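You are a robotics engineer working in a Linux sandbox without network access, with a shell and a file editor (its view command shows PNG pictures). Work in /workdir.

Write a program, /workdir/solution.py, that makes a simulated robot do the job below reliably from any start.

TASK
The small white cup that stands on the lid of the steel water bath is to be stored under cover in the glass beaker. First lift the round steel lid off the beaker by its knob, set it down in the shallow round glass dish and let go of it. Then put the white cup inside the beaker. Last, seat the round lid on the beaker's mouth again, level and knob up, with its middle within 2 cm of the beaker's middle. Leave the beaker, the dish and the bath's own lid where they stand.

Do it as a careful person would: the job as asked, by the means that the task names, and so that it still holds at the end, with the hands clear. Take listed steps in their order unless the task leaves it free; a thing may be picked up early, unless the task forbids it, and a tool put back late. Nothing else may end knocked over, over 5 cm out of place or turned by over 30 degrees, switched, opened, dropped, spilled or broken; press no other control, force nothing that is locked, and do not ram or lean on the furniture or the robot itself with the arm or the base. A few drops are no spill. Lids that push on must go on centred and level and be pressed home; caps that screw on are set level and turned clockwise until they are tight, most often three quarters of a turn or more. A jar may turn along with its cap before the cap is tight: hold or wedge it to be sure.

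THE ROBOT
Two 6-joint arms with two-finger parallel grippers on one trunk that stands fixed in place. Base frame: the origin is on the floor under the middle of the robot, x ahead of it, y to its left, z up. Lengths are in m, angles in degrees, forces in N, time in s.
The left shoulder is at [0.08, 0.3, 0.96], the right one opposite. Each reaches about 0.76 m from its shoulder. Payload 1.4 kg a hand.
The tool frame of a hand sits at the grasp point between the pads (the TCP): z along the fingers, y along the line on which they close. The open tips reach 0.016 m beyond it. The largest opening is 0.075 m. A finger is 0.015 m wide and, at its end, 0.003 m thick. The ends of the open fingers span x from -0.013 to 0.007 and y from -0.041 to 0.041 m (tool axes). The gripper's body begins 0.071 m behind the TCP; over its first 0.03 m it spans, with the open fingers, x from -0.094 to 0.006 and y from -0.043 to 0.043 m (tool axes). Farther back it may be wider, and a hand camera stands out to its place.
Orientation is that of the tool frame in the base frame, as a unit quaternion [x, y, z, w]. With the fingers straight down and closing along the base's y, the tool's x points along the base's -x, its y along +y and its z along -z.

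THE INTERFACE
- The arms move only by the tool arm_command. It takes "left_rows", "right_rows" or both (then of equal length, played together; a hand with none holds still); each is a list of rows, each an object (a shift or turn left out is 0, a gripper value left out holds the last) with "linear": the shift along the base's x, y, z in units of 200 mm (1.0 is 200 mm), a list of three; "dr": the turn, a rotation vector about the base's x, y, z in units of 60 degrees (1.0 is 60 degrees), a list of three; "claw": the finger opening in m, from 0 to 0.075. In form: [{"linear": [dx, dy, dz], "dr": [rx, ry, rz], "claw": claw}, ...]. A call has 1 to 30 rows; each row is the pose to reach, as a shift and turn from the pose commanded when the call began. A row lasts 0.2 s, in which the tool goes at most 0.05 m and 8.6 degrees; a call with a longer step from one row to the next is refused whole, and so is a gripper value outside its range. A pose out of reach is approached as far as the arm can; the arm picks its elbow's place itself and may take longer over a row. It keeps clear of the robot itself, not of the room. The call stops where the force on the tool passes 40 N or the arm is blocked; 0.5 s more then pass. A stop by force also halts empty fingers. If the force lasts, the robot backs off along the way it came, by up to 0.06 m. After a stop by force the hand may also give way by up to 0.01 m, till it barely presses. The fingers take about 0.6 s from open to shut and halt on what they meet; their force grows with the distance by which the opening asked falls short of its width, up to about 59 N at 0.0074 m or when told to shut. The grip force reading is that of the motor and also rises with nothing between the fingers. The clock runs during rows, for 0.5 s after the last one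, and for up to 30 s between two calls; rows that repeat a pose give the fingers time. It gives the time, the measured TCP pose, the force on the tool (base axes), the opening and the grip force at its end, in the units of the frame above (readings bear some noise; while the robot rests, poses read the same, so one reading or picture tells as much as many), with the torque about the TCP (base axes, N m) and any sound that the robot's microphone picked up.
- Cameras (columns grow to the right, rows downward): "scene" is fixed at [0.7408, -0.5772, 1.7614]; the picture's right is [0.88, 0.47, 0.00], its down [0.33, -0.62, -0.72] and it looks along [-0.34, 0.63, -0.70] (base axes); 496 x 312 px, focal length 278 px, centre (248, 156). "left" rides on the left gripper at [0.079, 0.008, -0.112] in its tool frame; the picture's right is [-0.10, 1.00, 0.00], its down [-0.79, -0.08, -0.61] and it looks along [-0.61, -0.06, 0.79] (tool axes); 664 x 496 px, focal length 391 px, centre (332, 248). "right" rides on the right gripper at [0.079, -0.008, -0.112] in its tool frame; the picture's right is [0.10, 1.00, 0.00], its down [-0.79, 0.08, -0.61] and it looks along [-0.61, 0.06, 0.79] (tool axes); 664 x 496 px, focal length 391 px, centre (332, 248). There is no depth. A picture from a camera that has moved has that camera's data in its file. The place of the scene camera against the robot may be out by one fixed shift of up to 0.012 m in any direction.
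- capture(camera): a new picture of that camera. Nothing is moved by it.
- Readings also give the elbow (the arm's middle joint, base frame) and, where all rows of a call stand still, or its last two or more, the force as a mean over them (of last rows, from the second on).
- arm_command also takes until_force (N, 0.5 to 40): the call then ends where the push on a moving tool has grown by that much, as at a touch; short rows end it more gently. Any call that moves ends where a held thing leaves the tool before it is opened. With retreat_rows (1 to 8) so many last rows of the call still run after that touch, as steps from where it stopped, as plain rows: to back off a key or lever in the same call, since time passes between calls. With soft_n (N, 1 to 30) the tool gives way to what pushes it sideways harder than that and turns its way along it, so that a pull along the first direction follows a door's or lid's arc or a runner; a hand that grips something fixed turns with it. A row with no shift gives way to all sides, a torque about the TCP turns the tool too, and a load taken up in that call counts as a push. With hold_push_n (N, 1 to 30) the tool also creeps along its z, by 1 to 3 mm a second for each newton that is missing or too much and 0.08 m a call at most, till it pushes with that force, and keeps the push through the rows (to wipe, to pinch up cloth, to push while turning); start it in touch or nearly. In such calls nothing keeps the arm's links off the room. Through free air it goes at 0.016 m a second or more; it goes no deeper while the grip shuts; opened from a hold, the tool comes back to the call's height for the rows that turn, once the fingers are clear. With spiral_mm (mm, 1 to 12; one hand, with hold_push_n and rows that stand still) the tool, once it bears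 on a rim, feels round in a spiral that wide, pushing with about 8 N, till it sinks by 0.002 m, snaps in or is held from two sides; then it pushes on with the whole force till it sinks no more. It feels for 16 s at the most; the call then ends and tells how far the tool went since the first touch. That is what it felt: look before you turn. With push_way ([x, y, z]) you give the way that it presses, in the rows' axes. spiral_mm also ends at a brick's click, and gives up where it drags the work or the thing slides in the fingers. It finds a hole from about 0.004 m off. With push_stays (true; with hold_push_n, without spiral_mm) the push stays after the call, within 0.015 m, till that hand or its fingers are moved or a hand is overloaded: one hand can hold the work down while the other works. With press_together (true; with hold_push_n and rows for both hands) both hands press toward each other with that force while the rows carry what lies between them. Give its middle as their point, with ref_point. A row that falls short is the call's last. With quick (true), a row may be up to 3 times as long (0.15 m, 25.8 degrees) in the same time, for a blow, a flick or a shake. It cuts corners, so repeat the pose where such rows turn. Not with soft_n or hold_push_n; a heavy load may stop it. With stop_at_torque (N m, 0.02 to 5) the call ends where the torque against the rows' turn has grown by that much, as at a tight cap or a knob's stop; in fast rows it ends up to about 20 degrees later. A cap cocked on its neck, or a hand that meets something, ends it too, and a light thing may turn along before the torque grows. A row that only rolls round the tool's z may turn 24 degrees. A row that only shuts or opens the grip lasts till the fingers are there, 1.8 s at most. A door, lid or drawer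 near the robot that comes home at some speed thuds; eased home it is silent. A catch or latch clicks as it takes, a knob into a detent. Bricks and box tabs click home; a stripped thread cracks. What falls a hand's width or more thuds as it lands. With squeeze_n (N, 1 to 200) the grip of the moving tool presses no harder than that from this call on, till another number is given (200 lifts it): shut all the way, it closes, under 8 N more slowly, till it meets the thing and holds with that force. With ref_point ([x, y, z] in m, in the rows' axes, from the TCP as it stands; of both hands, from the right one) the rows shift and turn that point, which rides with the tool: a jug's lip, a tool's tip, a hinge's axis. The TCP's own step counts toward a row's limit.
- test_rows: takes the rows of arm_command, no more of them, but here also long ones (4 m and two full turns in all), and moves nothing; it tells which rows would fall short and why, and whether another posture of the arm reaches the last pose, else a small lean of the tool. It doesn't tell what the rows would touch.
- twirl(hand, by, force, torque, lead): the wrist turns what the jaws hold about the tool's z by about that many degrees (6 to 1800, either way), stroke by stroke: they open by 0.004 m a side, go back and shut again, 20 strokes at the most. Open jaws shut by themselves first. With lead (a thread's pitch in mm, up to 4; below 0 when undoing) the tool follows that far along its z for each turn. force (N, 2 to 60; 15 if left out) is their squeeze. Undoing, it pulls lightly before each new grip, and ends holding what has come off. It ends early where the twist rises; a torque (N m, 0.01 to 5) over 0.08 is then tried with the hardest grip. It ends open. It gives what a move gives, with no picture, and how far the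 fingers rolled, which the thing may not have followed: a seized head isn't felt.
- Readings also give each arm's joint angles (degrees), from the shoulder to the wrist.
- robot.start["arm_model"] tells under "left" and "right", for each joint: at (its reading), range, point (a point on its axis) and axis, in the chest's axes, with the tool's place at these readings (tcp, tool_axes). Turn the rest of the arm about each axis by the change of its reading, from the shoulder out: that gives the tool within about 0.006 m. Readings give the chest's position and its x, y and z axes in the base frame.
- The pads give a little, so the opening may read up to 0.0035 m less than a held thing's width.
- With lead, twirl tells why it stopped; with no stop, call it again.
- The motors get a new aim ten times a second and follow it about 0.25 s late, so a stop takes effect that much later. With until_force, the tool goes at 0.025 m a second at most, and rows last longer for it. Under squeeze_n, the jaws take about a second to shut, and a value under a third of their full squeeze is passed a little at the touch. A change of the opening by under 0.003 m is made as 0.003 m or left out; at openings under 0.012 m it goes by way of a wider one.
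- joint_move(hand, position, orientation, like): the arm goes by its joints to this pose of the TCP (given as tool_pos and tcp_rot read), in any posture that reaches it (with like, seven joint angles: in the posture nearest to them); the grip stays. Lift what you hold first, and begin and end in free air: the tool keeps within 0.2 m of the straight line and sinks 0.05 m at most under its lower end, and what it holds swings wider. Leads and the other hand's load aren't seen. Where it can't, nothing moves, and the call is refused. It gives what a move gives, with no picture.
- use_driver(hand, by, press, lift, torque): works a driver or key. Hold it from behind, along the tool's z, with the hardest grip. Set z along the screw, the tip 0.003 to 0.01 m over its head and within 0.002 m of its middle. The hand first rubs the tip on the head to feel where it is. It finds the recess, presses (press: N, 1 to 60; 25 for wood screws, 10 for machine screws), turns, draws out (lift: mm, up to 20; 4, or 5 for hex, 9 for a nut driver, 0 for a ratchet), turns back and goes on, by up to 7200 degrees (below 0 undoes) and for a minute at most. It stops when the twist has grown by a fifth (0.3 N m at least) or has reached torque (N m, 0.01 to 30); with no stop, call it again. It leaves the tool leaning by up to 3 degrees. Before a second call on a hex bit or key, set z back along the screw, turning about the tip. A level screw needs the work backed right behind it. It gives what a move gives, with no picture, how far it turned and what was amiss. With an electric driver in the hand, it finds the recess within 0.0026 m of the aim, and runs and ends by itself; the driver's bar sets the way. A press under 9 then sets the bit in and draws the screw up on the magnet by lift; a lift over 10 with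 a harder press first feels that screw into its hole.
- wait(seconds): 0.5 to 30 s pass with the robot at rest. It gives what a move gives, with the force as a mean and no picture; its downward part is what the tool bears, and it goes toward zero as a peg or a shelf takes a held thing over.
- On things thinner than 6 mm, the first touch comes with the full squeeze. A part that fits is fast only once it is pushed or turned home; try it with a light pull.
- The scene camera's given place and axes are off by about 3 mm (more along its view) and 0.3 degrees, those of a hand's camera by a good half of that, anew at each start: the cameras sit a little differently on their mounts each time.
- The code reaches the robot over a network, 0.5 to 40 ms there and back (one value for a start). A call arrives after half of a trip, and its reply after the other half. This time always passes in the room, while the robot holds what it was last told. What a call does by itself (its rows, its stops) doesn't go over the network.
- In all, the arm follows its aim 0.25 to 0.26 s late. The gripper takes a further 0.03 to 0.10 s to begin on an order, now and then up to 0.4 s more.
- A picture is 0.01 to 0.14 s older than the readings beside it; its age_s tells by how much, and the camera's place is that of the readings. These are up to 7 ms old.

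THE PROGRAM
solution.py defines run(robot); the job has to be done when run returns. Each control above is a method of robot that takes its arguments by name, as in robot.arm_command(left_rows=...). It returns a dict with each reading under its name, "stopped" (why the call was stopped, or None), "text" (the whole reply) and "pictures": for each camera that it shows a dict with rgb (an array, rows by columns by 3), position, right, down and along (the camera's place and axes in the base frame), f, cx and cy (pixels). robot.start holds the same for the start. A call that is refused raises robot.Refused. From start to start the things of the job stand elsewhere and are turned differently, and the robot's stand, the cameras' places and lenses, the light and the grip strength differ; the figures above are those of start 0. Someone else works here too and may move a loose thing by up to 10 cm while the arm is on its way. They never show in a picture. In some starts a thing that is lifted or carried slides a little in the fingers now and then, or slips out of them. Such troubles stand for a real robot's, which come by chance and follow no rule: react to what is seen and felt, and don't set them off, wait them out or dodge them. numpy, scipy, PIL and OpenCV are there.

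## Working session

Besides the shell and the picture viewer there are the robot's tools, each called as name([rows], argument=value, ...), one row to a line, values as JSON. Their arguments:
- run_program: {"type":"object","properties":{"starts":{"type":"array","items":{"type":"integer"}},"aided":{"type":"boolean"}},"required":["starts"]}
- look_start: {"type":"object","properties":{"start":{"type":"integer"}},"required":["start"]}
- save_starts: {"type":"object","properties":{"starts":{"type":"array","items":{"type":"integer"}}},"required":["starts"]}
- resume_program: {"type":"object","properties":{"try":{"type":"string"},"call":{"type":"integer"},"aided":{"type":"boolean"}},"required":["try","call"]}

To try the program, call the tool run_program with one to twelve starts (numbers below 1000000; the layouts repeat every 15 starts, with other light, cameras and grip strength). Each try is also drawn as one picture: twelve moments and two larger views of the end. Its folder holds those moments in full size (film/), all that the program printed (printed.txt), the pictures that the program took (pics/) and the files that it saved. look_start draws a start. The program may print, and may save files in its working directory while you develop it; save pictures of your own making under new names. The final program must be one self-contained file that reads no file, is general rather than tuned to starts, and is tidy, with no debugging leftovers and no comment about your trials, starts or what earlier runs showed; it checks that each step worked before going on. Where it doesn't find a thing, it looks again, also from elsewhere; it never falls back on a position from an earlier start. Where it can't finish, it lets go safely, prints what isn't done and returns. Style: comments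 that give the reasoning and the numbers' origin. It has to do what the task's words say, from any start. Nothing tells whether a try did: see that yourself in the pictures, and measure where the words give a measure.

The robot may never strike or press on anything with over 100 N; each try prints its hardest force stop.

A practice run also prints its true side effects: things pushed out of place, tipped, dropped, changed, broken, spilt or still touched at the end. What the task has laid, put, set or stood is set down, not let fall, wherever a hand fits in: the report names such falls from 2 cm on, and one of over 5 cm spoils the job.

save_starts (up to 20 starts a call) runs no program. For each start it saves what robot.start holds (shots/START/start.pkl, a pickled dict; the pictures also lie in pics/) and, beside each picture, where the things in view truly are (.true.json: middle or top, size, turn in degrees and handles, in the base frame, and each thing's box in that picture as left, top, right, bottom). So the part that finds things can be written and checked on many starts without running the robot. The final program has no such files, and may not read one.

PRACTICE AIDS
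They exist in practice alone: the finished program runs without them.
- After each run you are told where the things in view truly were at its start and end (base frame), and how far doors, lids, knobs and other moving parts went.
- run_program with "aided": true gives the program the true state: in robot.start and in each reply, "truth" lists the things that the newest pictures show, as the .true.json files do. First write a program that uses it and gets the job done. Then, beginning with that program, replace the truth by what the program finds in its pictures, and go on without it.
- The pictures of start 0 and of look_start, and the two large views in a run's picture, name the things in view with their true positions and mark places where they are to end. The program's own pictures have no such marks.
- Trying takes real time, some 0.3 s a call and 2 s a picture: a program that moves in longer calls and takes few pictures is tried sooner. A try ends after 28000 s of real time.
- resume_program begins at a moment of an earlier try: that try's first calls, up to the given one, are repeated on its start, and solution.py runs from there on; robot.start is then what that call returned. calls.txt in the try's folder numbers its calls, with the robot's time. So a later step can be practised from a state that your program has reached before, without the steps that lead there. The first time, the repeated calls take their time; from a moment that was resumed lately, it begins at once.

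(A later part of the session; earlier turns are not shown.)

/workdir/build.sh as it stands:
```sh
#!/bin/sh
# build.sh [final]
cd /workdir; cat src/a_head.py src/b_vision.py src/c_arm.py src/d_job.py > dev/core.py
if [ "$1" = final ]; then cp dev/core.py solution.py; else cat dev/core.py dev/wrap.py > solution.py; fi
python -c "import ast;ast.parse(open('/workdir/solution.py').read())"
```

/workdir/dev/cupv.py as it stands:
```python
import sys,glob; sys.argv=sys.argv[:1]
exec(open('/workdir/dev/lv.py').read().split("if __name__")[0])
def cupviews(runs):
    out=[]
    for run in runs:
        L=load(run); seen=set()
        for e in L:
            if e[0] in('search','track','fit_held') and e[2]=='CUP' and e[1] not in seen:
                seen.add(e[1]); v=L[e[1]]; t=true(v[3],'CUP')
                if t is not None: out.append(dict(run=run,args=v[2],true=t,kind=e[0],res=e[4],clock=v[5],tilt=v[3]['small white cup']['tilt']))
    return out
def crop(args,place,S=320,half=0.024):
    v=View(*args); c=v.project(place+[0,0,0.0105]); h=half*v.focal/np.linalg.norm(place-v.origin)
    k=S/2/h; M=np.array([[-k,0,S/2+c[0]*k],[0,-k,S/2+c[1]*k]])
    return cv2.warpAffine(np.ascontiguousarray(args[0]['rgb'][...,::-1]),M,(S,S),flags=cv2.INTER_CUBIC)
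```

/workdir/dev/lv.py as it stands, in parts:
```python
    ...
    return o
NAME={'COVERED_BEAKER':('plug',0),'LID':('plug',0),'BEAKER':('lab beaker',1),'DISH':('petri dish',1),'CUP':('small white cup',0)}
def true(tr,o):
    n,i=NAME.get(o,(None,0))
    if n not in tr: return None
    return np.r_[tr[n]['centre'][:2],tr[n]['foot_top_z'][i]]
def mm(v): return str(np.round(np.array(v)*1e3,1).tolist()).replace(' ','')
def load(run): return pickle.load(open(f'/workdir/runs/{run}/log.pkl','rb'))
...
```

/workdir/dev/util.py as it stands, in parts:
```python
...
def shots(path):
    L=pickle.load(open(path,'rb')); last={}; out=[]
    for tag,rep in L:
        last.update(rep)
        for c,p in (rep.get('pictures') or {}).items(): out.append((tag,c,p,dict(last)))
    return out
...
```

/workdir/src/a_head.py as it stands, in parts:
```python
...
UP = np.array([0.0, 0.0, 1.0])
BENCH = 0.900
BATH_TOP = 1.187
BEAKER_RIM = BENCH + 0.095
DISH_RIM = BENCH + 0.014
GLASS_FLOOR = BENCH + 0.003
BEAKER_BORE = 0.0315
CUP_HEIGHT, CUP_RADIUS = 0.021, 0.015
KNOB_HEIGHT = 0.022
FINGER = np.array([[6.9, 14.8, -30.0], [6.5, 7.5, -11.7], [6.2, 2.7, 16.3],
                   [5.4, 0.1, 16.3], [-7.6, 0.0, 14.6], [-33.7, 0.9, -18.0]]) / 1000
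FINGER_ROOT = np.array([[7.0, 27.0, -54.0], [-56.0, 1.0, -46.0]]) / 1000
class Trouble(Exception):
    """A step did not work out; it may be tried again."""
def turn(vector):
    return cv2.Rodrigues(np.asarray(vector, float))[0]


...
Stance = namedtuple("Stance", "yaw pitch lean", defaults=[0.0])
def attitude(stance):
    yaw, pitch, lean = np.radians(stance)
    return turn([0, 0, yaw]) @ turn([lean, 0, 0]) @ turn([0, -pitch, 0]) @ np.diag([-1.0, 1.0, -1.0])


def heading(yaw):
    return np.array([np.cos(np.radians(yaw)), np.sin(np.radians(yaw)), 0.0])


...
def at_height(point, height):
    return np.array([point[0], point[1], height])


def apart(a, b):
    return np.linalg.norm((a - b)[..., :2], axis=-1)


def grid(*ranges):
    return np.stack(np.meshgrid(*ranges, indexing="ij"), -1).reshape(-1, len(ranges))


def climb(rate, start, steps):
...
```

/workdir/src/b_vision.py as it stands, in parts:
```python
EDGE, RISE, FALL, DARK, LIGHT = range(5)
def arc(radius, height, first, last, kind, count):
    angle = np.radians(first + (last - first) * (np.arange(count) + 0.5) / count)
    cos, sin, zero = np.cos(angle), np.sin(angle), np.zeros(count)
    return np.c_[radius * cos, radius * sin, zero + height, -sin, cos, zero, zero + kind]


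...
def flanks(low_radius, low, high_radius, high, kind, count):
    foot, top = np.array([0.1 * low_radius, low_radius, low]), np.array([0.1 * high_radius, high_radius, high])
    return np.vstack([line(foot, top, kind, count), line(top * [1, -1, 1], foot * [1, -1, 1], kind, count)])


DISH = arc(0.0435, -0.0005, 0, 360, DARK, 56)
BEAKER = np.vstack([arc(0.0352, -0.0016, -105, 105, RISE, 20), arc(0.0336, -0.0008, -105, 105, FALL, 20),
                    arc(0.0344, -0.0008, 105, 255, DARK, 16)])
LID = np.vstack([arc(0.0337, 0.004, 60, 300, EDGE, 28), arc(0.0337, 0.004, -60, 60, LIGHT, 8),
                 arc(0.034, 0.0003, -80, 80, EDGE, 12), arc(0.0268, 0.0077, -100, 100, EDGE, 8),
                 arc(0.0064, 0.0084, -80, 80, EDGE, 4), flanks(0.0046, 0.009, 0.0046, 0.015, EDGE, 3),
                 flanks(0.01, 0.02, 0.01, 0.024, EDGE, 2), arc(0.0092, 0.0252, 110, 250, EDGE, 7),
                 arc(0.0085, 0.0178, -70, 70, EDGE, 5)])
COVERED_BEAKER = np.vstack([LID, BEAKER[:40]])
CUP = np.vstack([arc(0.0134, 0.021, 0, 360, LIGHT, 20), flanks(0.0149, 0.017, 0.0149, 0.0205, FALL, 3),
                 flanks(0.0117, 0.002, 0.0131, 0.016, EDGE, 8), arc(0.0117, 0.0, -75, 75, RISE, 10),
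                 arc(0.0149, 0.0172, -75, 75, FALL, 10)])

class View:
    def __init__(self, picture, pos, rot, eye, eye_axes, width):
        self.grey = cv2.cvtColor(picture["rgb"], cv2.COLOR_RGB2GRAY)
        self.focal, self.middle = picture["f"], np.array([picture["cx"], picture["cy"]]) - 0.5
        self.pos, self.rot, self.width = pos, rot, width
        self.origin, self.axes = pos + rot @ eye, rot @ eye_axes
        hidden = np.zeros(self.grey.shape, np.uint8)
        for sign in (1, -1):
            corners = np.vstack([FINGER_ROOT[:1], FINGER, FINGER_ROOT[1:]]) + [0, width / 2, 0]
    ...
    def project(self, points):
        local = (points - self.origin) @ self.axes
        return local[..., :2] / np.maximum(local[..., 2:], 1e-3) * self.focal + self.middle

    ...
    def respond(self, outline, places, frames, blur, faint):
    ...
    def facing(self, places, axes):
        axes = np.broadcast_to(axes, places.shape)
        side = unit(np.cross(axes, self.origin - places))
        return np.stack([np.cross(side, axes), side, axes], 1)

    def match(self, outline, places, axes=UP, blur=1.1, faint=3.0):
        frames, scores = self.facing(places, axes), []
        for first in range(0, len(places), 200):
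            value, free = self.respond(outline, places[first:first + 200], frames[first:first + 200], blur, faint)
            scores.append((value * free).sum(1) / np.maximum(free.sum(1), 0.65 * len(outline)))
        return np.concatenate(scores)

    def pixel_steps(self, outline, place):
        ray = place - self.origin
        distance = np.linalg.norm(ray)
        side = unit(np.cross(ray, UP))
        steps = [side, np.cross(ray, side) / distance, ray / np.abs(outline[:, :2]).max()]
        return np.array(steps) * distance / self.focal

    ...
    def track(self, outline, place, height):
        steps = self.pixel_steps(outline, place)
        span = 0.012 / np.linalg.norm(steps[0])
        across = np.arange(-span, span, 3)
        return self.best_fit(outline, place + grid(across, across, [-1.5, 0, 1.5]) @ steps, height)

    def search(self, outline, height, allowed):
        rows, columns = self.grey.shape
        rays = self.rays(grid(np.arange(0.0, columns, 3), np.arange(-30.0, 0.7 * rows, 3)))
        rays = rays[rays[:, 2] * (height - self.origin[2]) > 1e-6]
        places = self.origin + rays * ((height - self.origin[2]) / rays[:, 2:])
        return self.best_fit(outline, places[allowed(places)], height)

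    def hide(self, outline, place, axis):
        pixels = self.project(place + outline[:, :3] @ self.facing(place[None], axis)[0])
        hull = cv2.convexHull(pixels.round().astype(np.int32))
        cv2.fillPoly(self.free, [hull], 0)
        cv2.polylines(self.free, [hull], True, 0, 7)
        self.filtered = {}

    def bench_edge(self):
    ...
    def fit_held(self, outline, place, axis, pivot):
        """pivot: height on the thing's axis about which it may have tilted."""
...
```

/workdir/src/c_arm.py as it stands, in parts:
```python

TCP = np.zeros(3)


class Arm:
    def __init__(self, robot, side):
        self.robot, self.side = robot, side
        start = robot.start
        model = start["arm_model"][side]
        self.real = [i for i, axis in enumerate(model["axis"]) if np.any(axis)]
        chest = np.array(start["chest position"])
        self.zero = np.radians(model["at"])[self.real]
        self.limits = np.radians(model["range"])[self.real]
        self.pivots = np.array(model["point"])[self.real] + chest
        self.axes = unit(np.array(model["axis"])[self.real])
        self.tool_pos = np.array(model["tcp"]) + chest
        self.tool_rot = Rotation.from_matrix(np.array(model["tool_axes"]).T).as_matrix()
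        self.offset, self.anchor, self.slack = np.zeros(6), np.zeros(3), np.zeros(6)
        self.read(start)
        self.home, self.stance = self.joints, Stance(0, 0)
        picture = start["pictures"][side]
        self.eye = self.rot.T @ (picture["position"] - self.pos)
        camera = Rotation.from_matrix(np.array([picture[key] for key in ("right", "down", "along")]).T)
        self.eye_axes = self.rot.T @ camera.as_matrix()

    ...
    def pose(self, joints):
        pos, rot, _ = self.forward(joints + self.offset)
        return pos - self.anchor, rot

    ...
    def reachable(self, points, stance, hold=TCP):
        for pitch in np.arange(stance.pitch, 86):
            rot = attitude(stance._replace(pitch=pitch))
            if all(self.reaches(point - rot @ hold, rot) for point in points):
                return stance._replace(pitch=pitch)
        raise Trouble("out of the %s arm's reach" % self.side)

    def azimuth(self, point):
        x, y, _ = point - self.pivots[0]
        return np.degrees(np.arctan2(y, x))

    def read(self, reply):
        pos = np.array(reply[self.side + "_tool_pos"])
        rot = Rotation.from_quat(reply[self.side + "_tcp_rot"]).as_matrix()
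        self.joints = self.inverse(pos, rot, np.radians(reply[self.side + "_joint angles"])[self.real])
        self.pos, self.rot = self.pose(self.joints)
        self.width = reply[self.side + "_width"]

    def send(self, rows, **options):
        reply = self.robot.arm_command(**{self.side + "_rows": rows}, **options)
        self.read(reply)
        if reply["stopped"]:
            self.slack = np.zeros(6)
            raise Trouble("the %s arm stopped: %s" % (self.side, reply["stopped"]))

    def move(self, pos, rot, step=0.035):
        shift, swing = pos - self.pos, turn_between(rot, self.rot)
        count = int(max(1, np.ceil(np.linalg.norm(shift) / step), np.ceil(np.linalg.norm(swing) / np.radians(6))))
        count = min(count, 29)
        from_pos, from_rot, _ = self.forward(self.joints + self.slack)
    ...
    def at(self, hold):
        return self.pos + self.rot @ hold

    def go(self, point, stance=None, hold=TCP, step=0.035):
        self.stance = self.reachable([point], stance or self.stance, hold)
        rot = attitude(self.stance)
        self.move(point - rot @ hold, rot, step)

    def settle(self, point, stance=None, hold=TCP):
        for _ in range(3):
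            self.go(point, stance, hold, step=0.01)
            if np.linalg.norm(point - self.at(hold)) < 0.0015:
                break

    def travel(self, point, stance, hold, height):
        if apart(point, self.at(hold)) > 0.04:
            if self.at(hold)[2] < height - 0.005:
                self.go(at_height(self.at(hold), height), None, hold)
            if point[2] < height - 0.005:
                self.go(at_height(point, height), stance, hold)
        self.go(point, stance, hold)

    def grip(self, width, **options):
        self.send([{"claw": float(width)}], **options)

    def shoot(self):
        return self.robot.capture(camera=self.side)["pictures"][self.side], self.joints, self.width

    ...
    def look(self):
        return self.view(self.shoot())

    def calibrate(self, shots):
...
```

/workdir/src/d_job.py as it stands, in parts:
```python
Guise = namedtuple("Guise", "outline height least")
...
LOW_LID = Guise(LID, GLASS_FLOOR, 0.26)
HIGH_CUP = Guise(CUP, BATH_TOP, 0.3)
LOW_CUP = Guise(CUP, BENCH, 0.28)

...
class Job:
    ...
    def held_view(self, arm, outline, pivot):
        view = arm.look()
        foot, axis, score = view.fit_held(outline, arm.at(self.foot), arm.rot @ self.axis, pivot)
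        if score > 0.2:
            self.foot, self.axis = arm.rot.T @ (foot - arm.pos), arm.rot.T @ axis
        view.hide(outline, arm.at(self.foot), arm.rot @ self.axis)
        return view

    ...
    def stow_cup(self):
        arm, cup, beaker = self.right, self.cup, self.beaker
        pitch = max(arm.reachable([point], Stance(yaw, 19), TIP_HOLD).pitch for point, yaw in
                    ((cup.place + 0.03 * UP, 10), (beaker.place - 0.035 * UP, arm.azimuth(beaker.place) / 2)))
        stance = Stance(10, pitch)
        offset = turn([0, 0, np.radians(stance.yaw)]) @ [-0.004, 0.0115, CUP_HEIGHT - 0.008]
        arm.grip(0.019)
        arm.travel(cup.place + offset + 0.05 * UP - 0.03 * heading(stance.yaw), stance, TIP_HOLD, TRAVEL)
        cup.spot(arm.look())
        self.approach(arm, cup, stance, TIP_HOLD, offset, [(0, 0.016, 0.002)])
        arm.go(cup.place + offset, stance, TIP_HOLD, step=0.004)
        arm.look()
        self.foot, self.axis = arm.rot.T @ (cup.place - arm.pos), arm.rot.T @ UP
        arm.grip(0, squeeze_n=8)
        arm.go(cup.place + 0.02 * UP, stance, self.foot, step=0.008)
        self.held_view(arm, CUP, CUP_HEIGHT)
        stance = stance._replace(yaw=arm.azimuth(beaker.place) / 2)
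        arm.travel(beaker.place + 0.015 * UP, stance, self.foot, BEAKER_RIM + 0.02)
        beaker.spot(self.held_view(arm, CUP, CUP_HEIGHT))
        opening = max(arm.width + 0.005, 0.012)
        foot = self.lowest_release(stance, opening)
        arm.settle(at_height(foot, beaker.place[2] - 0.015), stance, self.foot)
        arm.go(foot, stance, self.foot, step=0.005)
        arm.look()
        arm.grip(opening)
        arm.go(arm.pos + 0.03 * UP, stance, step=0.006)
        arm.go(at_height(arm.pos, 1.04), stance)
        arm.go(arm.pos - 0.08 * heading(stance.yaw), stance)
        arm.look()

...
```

View /workdir/dev/a.png

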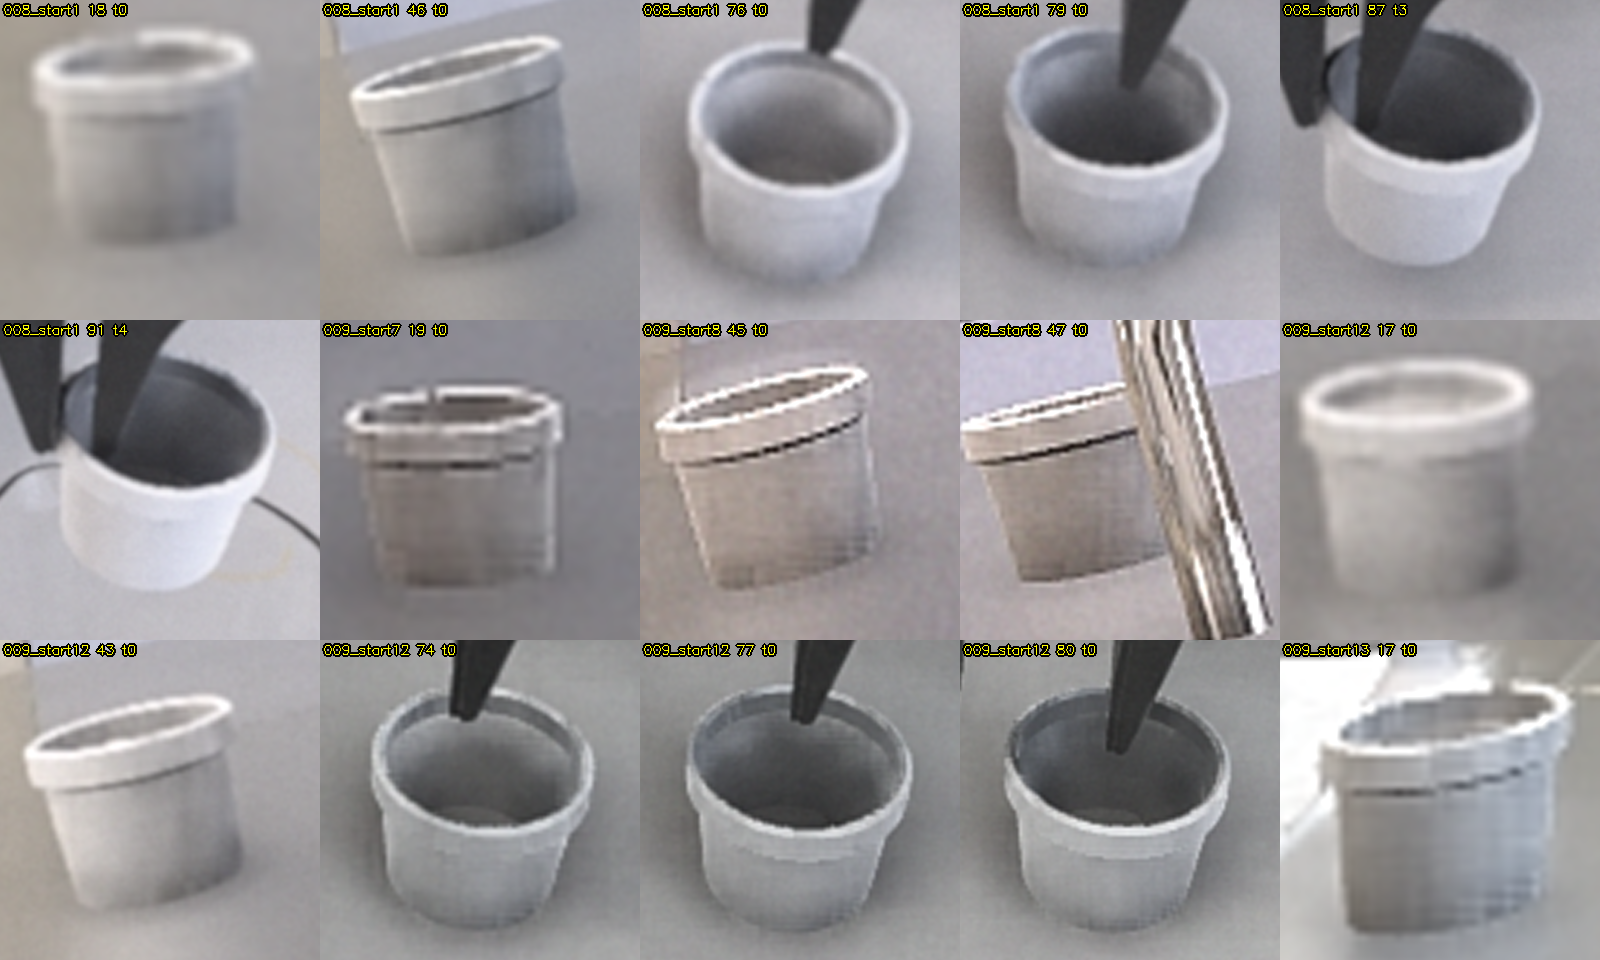

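```bash
cd /workdir && cat > dev/cupfit.py <<'E'
exec(open('/workdir/dev/cupv.py').read())
import time,os
np.set_printoptions(precision=2)
V=cupviews(['008_start1','009_start7','009_start8','009_start12','009_start13'])
if not os.path.exists('dev/old_left.pkl'):
    X=[]
    for run in ['005_start1','005_start4','005_start7','005_start10','005_start13']:
        L=pickle.load(open(f'runs/{run}/log.pkl','rb'))
        class R: start=L[0][1]
        a=Arm(R,'left'); shots=[]; truth={}
        for tag,rep in L:
            for t in rep.get('truth') or []: truth[t['name']]=t
            if 'left_width' in rep: a.read(rep)
            if tag!='start' and 'left' in (rep.get('pictures') or {}): shots.append((rep['pictures']['left'],a.joints,a.width))
        a.calibrate([shots[0],shots[1],shots[7],shots[8]])
        for s in shots[:8]: X.append(dict(run=run,args=(s[0],*a.pose(s[1]),a.eye,a.eye_axes,s[2]),true=true(truth,'CUP'),kind='search',clock=0,tilt=0))
    pickle.dump(X,open('dev/old_left.pkl','wb'))
V+=pickle.load(open('dev/old_left.pkl','rb'))
for v in V: v['v']=View(*v['args'])
side=[v for v in V if v['true'][2]>1.1 and v['true'][0]<0.65 and 0<v['v'].project(v['true'])[0]<660 and v['v'].project(v['true'])[1]>3 and v['v'].origin[2]>1.215]
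top=[v for v in V if v['true'][2]<1.1 and v['kind']!='fit_held']
def lateral(v,o,seed,coarse=False):
    st=v['v'].pixel_steps(o,seed)[:2]
    rate=lambda P:v['v'].match(o,P)
    if coarse:
        n=int(0.012/np.linalg.norm(st[0])); T=seed+grid(np.arange(-n,n+1),np.arange(-n,n+1))@st; seed=T[np.argmax(rate(T))]
    return climb(rate,seed,st/2)
def tune(S,make,p):
    for v in S: v['p']=lateral(v,make(p),v['true'],True)[0]
    def total(p):
        o=make(p); return np.mean([lateral(v,o,v['p'])[1] for v in S])
    best=total(p); print('start',best)
    for step in (0.4,0.2,0.1):
        for k in p:
            for s in (step,-step):
                while True:
                    q=dict(p); q[k]=round(q[k]+s,2); t=total(q)
                    if t>best: best,p=t,q
                    else: break
        for v in S: v['p']=lateral(v,make(p),v['p'])[0]
    print(best,p); return p
def parts(S,P):
    for i,o in enumerate(P):
        r=[]
        for v in S:
            val,fr=v['v'].respond(o,v['p'][None],v['v'].facing(v['p'][None],UP),1.1,3.0); r.append(val.mean())
        print('  part',i,len(o),'mean %.2f min %.2f'%(np.mean(r),np.min(r)))
m=1e-3
def side_parts(p): return [arc(p['r0']*m,p['h0']*m,-90,90,LIGHT,10),arc(p['r0']*m,p['h0']*m,90,270,LIGHT,10),flanks(p['rc']*m,.0172,p['rc']*m,.0205,FALL,3),flanks(p['rb']*m,.002,p['rt']*m,.016,EDGE,8),arc(p['rb']*m,p['hf']*m,-75,75,RISE,10),arc(p['rc']*m,p['hc']*m,-75,75,FALL,10)]
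def top_parts(p): return [arc(p['ri']*m,p['h0']*m,-100,100,RISE,16),arc(p['ri']*m,p['h0']*m,100,260,RISE,8),arc(p['r0']*m,p['h0']*m,-110,110,LIGHT,10),arc(p['ro']*m,p['h0']*m,90,270,EDGE,10),flanks(p['rc']*m,.0172,p['rc']*m,.0205,FALL,2),flanks(p['rb']*m,.002,p['rt']*m,.015,FALL,6),arc(p['rb']*m,p['hf']*m,-75,75,FALL,12),arc(p['rc']*m,p['hc']*m,-75,75,FALL,6)]
if __name__=='__main__':
    print(len(side),len(top))
    p=tune(side,lambda p:np.vstack(side_parts(p)),dict(r0=13.4,h0=21,rc=14.9,rb=11.7,rt=13.1,hf=0,hc=17.2)); parts(side,side_parts(p))
    p=tune(top,lambda p:np.vstack(top_parts(p)),dict(ri=12.5,r0=13.4,ro=14.6,h0=21,rc=14.7,rb=11.4,rt=13.0,hf=0.5,hc=17.2)); parts(top,top_parts(p))
E
time python dev/cupfit.py
```

```text
46 6
start 0.38926393
0.4068026 {'r0': 13.7, 'h0': 20.8, 'rc': 15.2, 'rb': 12.0, 'rt': 13.5, 'hf': -0.6, 'hc': 17.1}
  part 0 10 mean 0.40 min 0.15
  part 1 10 mean 0.36 min 0.05
  part 2 6 mean 0.31 min -0.48
  part 3 16 mean 0.36 min -0.03
  part 4 10 mean 0.55 min 0.19
  part 5 10 mean 0.43 min 0.14
start 0.29932627
0.59673125 {'ri': 13.5, 'r0': 14.5, 'ro': 13.5, 'h0': 21.4, 'rc': 15.1, 'rb': 12.3, 'rt': 14.3, 'hf': 4.4, 'hc': 17.5}
  part 0 16 mean 0.73 min 0.66
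  part 1 8 mean 0.50 min 0.42
  part 2 10 mean 0.50 min 0.26
  part 3 10 mean 0.53 min 0.47
  part 4 4 mean 0.68 min 0.61
  part 5 12 mean 0.66 min 0.62
  part 6 12 mean 0.40 min 0.34
  part 7 6 mean 0.47 min 0.29
real	0m15.487s
user	0m12.314s
sys	0m3.375s
```

```bash
cd /workdir && python - <<'E'
s=open('src/b_vision.py').read()
old=s[s.index("CUP = np.vstack("):s.index("class View")]
new='''CUP_FROM_SIDE = np.vstack([arc(0.0138, 0.021, 0, 360, LIGHT, 20), flanks(0.0152, 0.0172, 0.0152, 0.0205, FALL, 3),
                           flanks(0.012, 0.002, 0.0135, 0.016, EDGE, 8), arc(0.012, -0.0004, -75, 75, RISE, 10),
                           arc(0.0152, 0.0173, -75, 75, FALL, 10)])
CUP_FROM_ABOVE = np.vstack([arc(0.0135, 0.021, 0, 360, RISE, 32), arc(0.0144, 0.021, -110, 110, LIGHT, 10),
                            flanks(0.0151, 0.0172, 0.0151, 0.0205, FALL, 2), arc(0.0151, 0.0171, -75, 75, FALL, 6),
                            flanks(0.0123, 0.002, 0.0142, 0.015, FALL, 6), arc(0.0118, 0.0005, -75, 75, FALL, 8)])


'''
s=s.replace(old,new); open('src/b_vision.py','w').write(s)
s=open('src/d_job.py').read()
s=s.replace("Guise(CUP, BATH","Guise(CUP_FROM_SIDE, BATH").replace("Guise(CUP, BENCH","Guise(CUP_FROM_ABOVE, BENCH").replace("held_view(arm, CUP,","held_view(arm, CUP_FROM_ABOVE,")
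open('src/d_job.py','w').write(s)
s=open('dev/lv.py').read()
s=s.replace("'CUP':('small white cup',0)}","'CUP':('small white cup',0),'CUP_FROM_SIDE':('small white cup',0),'CUP_FROM_ABOVE':('small white cup',0)}")
open('dev/lv.py','w').write(s)
s=open('dev/cupv.py').read()
s=s.replace("e[2]=='CUP'","e[2][:3]=='CUP'"); open('dev/cupv.py','w').write(s)
E
./build.sh; python - <<'E'
__name__='x'
exec(open('/workdir/dev/cupfit.py').read())
for v in top:
    p,s=v['v'].track(CUP_FROM_ABOVE,v['true']+[.003,.003,0],BENCH); c=v['v'].search(CUP_FROM_ABOVE,BENCH,lambda P:(apart(P,v['true'])>0.02)&(apart(P,v['true'])<0.3))
    print(v['run'],'%.2f'%s,mm(p-v['true']),'clutter %.2f'%c[1])
ims=[]
for v in V:
    if v['kind']=='fit_held':
        p,a,s=v['v'].fit_held(CUP_FROM_ABOVE,v['true']+[-.003,0,.003],UP,CUP_HEIGHT); print('held %.2f'%s,mm(p-v['true']),np.degrees(a[:2]),v['tilt'])
o=[]
for v in side:
    p,s=v['v'].search(CUP_FROM_SIDE,BATH_TOP,lambda P:(apart(P,v['true'])<0.1)); c=v['v'].search(CUP_FROM_SIDE,BATH_TOP,lambda P:(apart(P,v['true'])>0.03)&(P[:,0]<0.75)&(P[:,0]>0.4)&(P[:,1]>0.05)&(P[:,1]<0.55)&(np.linalg.norm(v['v'].project(P)-v['v'].project(v['true']),axis=1)>25))
    o.append((np.linalg.norm(v['true']-v['v'].origin),s,c[1],*((p-v['true'])*1e3),v['v'].origin[2]))
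o=np.array(sorted(o)); print(o[::2])
E
```

```text
008_start1 0.61 [0.8,0.8,-3.1] clutter 0.07
008_start1 0.59 [1.7,1.4,-0.4] clutter 0.07
008_start1 0.60 [0.2,2.4,-0.1] clutter 0.07
009_start12 0.58 [-3.3,-0.1,0.4] clutter 0.06
009_start12 0.57 [-5.5,0.0,2.6] clutter 0.16
009_start12 0.52 [-6.4,0.2,3.2] clutter 0.10
held 0.62 [-4.0,3.7,5.8] [-1.45 -3.52] 3
held 0.56 [-3.0,1.2,4.7] [-2.88 -2.63] 4
[[  0.19   0.48   0.17   3.14  -5.29  -5.91   1.22]
 [  0.20   0.47   0.16   2.46  -2.37  -1.29   1.22]
 [  0.20   0.43   0.18   1.83   1.44  -0.03   1.22]
 [  0.21   0.45   0.17  -0.03   2.59   0.21   1.24]
 [  0.21   0.49   0.20   1.28   2.53  -0.03   1.23]
 [  0.23   0.42   0.17   2.61  -1.14   0.21   1.22]
 [  0.23   0.42   0.18   1.71  -2.53  -0.64   1.22]
 [  0.25   0.42   0.13   4.74   0.22  -0.28   1.25]
 [  0.26   0.44   0.15   6.03   0.40  -8.44   1.25]
 [  0.28   0.40   0.25  -1.59   2.93   2.02   1.24]
 [  0.28   0.42   0.25   1.83  -1.30  -0.96   1.25]
 [  0.29   0.47   0.24  -0.42  -3.44  -1.05   1.25]
 [  0.29   0.40   0.21  -1.43   2.67   1.21   1.25]
 [  0.31   0.41   0.14   2.58  -0.20  -1.14   1.26]
 [  0.34   0.43   0.21  -2.63  -5.51  -8.25   1.28]
 [  0.35   0.32   0.14 -11.42  -3.39  -6.08   1.28]
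 [  0.36   0.51   0.21  -2.28   1.21  -0.70   1.29]
 [  0.39   0.20   0.11  -4.94  -3.79  -8.73   1.29]
 [  0.40   0.30   0.16  -4.91  -2.51   0.30   1.30]
 [  0.42   0.32   0.19  -5.45  -0.07   1.09   1.28]
 [  0.44   0.37   0.17  -1.77  -2.63  -0.84   1.30]
 [  0.44   0.33   0.19   2.52   2.25   2.07   1.29]
 [  0.44   0.42   0.11  -4.39   1.71   2.69   1.30]]
```

```bash
cd /workdir && python - <<'E'
s=open('src/b_vision.py').read()
s=s.replace("arc(0.0135, 0.021, 0, 360, RISE, 32), arc(0.0144, 0.021, -110, 110, LIGHT, 10)","arc(0.0137, 0.021, 0, 360, RISE, 32), arc(0.0146, 0.021, -110, 110, LIGHT, 10)")
s=s.replace("flanks(0.0151, 0.0172, 0.0151, 0.0205, FALL, 2), arc(0.0151, 0.0171, -75, 75, FALL, 6)","flanks(0.0153, 0.0172, 0.0153, 0.0205, FALL, 2), arc(0.0153, 0.0171, -75, 75, FALL, 6)")
s=s.replace("flanks(0.0123, 0.002, 0.0142, 0.015, FALL, 6)","flanks(0.0125, 0.002, 0.0144, 0.015, FALL, 6)")
open('src/b_vision.py','w').write(s)
s=open('src/c_arm.py').read()
s=s.replace('''        self.read(reply)
        if reply["stopped"]:
            self.slack = np.zeros(6)
''','''        self.read(reply)
        if reply["stopped"]:
            self.slack = np.zeros(6)
        if self.load and self.width < self.load.width / 2:
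            lost, self.load = self.load.thing, None
            lost.place = None
            raise Trouble("the %s slipped out of the fingers" % lost.name)
        if reply["stopped"]:
''')
s=s.replace("self.home, self.stance = self.joints, Stance(0, 0)","self.home, self.stance, self.load = self.joints, Stance(0, 0), None")
s=s.replace('''    def shoot(self):''','''    def seize(self, thing, squeeze, narrowest, widest):
        foot, axis = self.rot.T @ (thing.place - self.pos), self.rot.T @ UP
        self.grip(0, squeeze_n=squeeze)
        if not narrowest < self.width < widest:
            raise Trouble("the fingers have missed the %s" % thing.name)
        self.load = Load(thing, self.width, foot, axis)

    def release(self, width):
        self.load = None
        self.grip(width)

    def carry(self, point, stance=None, step=0.035):
        self.go(point, stance, self.load.foot, step)

    def look_past_load(self, outline, pivot):
        view, load = self.look(), self.load
        foot, axis, score = view.fit_held(outline, self.at(load.foot), self.rot @ load.axis, pivot)
        if score > 0.25:
            self.load = load = load._replace(foot=self.rot.T @ (foot - self.pos), axis=self.rot.T @ axis)
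        view.hide(outline, self.at(load.foot), self.rot @ load.axis)
        return view

    def shoot(self):''')
s=s.replace("TCP = np.zeros(3)\n","TCP = np.zeros(3)\nLoad = namedtuple(\"Load\", \"thing width foot axis\")\n")
open('src/c_arm.py','w').write(s)
E
cat > src/d_job.py <<'E'

Guise = namedtuple("Guise", "outline height least")
COVERED = Guise(COVERED_BEAKER, BEAKER_RIM, 0.2)
UNCOVERED = Guise(BEAKER, BEAKER_RIM, 0.3)
EMPTY_DISH = Guise(DISH, DISH_RIM, 0.22)
LOW_LID = Guise(LID, GLASS_FLOOR, 0.24)
HIGH_CUP = Guise(CUP_FROM_SIDE, BATH_TOP, 0.27)
LOW_CUP = Guise(CUP_FROM_ABOVE, BENCH, 0.3)

KNOB_HOLD = np.array([-0.001, 0.0, 0.0095])
COLLAR_HOLD = np.array([-0.002, 0.0, 0.0056])
TIP_HOLD = np.array([0.006, 0.0, 0.0163])
TRAVEL = 1.055


class Thing:
    def __init__(self, name, *guises):
        self.name, self.guises, self.guise, self.place = name, guises, guises[0], None

    def spot(self, view):
        outline, height, least = self.guise
        place, score = view.track(outline, self.place, height)
        if score < least + 0.05:
            wide = view.search(outline, height, lambda places: apart(places, self.place) < 0.13)
            place, score = max((place, score), wide, key=lambda found: found[1])
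        if score < least:
            self.place = None
            raise Trouble("the %s is not where it was" % self.name)
        moved, self.place = np.linalg.norm(place - self.place), place
        if moved > 0.025:
            raise Trouble("the %s has been moved" % self.name)
        return moved

    def seek(self, views, guises):
        def in_room(places):
            return (places[:, 0] > 0.28) & (places[:, 0] < 0.75) & (np.abs(places[:, 1]) < 0.65)

        best = 0.0
        for view in views:
            for guise in guises:
                place, score = view.search(guise.outline, guise.height, in_room)
                if score - guise.least > best:
                    best, self.guise, self.place = score - guise.least, guise, place
            if best > 0.1:
                break
        return best > 0


class Job:
    def __init__(self, robot):
        self.left, self.right = Arm(robot, "left"), Arm(robot, "right")
        self.beaker, self.dish = Thing("beaker", UNCOVERED), Thing("dish", EMPTY_DISH)
        self.lid, self.cup = Thing("lid", COVERED, LOW_LID), Thing("cup", HIGH_CUP, LOW_CUP)

    def bench_shots(self):
        arm = self.right
        for yaw, height, pitch in ((20, 1.18, 40), (-20, 1.18, 40), (-20, 1.11, 25), (20, 1.11, 25)):
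            arm.travel(at_height(arm.pivots[0], height) + 0.3 * heading(yaw), Stance(yaw, pitch), TCP, TRAVEL)
            yield arm.shoot()

    def bath_shots(self):
        arm = self.left
        for x, y, z, yaw in ((0.33, 0.26, 1.3, -15), (0.4, 0.33, 1.28, 5)):
            arm.go(np.array([x, y, z]), Stance(yaw, 60))
            yield arm.shoot()

    def prepare(self):
        left, right = self.left, self.right
        for arm in (right, left):
            arm.go(np.array([min(arm.pos[0], 0.285), arm.pos[1], 1.03]))
        shots = [right.shoot(), *self.bench_shots()]
        right.calibrate(shots)
        views = [right.view(shot) for shot in shots]
        self.edge = views[0].bench_edge()
        self.lid.seek(views[1:], [COVERED])
        self.dish.seek(views[::-1], [EMPTY_DISH])
        shots = [left.shoot()]
        left.go(np.array([0.27, 0.3, 1.15]), Stance(0, 45))
        shots += [left.shoot(), *self.bath_shots()]
        left.calibrate(shots)
        self.cup.seek((left.view(shot) for shot in shots[:1:-1]), [HIGH_CUP])

    def locate(self, thing):
        if thing.place is None:
            low = [guise for guise in thing.guises if guise is not HIGH_CUP]
            if not (thing.guise is HIGH_CUP and thing.seek(map(self.left.view, self.bath_shots()), [HIGH_CUP])
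                    or thing.seek(map(self.right.view, self.bench_shots()), low)):
                raise Trouble("the %s is not found" % thing.name)
        return thing.place

    def approach(self, arm, thing, stance, hold, offset, stages):
        for back, up, tolerance in stages:
            for _ in range(3):
                point = thing.place + offset + up * UP - back * heading(stance.yaw)
                (arm.go if tolerance > 0.005 else arm.settle)(point, stance, hold)
                if thing.spot(arm.look()) < tolerance:
                    break

    def take_lid(self, target):
        arm, lid = self.right, self.lid
        knob = KNOB_HEIGHT * UP
        arm.release(0.05)
        stance = Stance(arm.azimuth(self.locate(lid)) / 2, 32)
        stance = arm.reachable([at_height(place, BEAKER_RIM + 0.025) + knob for place in (lid.place, self.locate(target))],
                               stance, KNOB_HOLD)
        arm.travel(lid.place + knob + 0.04 * UP - 0.03 * heading(stance.yaw), stance, KNOB_HOLD, TRAVEL)
        lid.spot(arm.look())
        self.approach(arm, lid, stance, KNOB_HOLD, knob, [(0, 0, 0.003)])
        if lid.guise is COVERED:
            self.beaker.place = lid.place
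        arm.seize(lid, 25, 0.016, 0.023)
        arm.carry(lid.place + 0.025 * UP, step=0.01)

    def move_lid(self, target, sink, guise):
        arm, lid = self.right, self.lid
        if not arm.load:
            self.take_lid(target)
        stance = arm.stance._replace(yaw=arm.azimuth(self.locate(target)) / 2)
        arm.travel(target.place + 0.025 * UP, stance, arm.load.foot, BEAKER_RIM + 0.025)
        target.spot(arm.look_past_load(LID, KNOB_HEIGHT))
        arm.settle(target.place + 0.008 * UP, stance, arm.load.foot)
        arm.carry(target.place - sink * UP, stance, step=0.004)
        lid.guise, lid.place = guise, target.place - sink * UP
        arm.release(0.04)
        arm.go(arm.pos + 0.04 * UP - 0.03 * heading(stance.yaw), step=0.015)
        lid.spot(arm.look())
        arm.go(at_height(arm.pos, max(TRAVEL, arm.pos[2])))

    def fetch_cup(self):
        arm, cup = self.left, self.cup
        self.locate(cup)
        if cup.guise is not HIGH_CUP:
            return
        collar = (CUP_HEIGHT - 0.002) * UP
        arm.release(0.04)
        self.approach(arm, cup, Stance(0, 60, 8), COLLAR_HOLD, collar, [(0.13, 0.06, 0.015), (0.05, 0.045, 0.008)])
        if cup.place[0] > self.edge + 0.275:
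            raise Trouble("far")
        stance = arm.reachable([cup.place + collar + 0.012 * UP], Stance(0, 60, 8), COLLAR_HOLD)
        arm.settle(cup.place + collar - 0.035 * heading(stance.yaw), stance, COLLAR_HOLD)
        arm.settle(cup.place + collar, stance, COLLAR_HOLD)
        arm.look()
        arm.seize(cup, 8, 0.024, 0.032)
        arm.carry(cup.place + 0.013 * UP, stance, step=0.006)
        arm.carry(np.array([self.edge + 0.08, cup.place[1], BATH_TOP + 0.02]), stance)
        arm.look()
        spots = grid([self.edge + 0.05], np.arange(-0.02, 0.101, 0.01), [BENCH])
        room = np.minimum(apart(spots, self.beaker.place), apart(spots, self.dish.place))
        spot = spots[np.argmax(np.minimum(room, 0.15))]
        stance = stance._replace(yaw=-20)
        arm.carry(spot + 0.12 * UP, stance)
        arm.carry(spot + 0.015 * UP, stance)
        arm.carry(spot - 0.002 * UP, stance, step=0.004)
        arm.release(0.05)
        cup.guise, cup.place = LOW_CUP, spot
        arm.go(arm.pos + 0.1 * UP - 0.03 * heading(stance.yaw), step=0.02)
        arm.go(np.array([0.27, 0.3, 1.15]), Stance(0, 45))

    def pinch_cup(self):
        arm, cup, beaker = self.right, self.cup, self.beaker
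        pitch = max(arm.reachable([point], Stance(yaw, 19), TIP_HOLD).pitch for point, yaw in
                    ((cup.place + 0.03 * UP, 10), (self.locate(beaker) - 0.035 * UP, arm.azimuth(beaker.place) / 2)))
        self.pinch = stance = Stance(10, pitch)
        offset = turn([0, 0, np.radians(stance.yaw)]) @ [-0.004, 0.0115, CUP_HEIGHT - 0.008]
        arm.release(0.019)
        arm.travel(cup.place + offset + 0.05 * UP - 0.03 * heading(stance.yaw), stance, TIP_HOLD, TRAVEL)
        cup.spot(arm.look())
        self.approach(arm, cup, stance, TIP_HOLD, offset, [(0, 0.016, 0.002)])
        arm.go(cup.place + offset, stance, TIP_HOLD, step=0.004)
        arm.seize(cup, 8, 0.0015, 0.012)
        arm.carry(cup.place + 0.02 * UP, stance, step=0.008)

    def stow_cup(self):
        arm, beaker = self.right, self.beaker
        if not arm.load:
            self.fetch_cup()
            self.pinch_cup()
        stance = self.pinch._replace(yaw=arm.azimuth(self.locate(beaker)) / 2)
        arm.travel(beaker.place + 0.018 * UP, stance, arm.load.foot, BEAKER_RIM + 0.022)
        beaker.spot(arm.look_past_load(CUP_FROM_ABOVE, CUP_HEIGHT))
        opening = max(arm.width + 0.005, 0.012)
        foot = self.lowest_release(stance, opening)
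        arm.settle(at_height(foot, beaker.place[2] - 0.015), stance, arm.load.foot)
        arm.carry(foot, stance, step=0.005)
        arm.release(opening)
        arm.go(arm.pos + 0.03 * UP, stance, step=0.006)
        arm.go(at_height(arm.pos, 1.04), stance)
        arm.look()

    def lowest_release(self, stance, opening):
        rot, rim, load = attitude(stance), self.beaker.place, self.right.load
        ring = arc(CUP_RADIUS, 0, 0, 360, EDGE, 24)[:, :3] + rot @ load.axis * CUP_HEIGHT
        outline = np.vstack([FINGER_ROOT[:1], FINGER, FINGER_ROOT[1:]]) + [0, opening / 2, 0]
        outline = np.linspace(outline[:-1], outline[1:], 30).reshape(-1, 3)
        fingers = (np.vstack([outline, outline * [1, -1, 1]]) - load.foot) @ rot.T
        for depth in np.arange(0.065, 0.04, -0.001):
            inside = np.vstack([ring, fingers[fingers[:, 2] < depth]])[:, :2]
            middle, radius = cv2.minEnclosingCircle(np.float32(1000 * inside))
            if radius / 1000 < BEAKER_BORE - 0.0035:
                break
        return rim - [middle[0] / 1000, middle[1] / 1000, depth]


def attempt(step, *arguments):
    for tries_left in reversed(range(2)):
        try:
            return step(*arguments)
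        except Trouble as trouble:
            print(trouble)
            if not tries_left:
                raise


def run(robot):
    job = Job(robot)
    try:
        job.prepare()
        job.beaker.place = job.lid.place
        attempt(job.move_lid, job.dish, DISH_RIM - GLASS_FLOOR, LOW_LID)
        attempt(job.stow_cup)
        attempt(job.move_lid, job.beaker, 0.0, COVERED)
    except Trouble as trouble:
        print("gave up")
E
./build.sh
```

```text
(no output)
```

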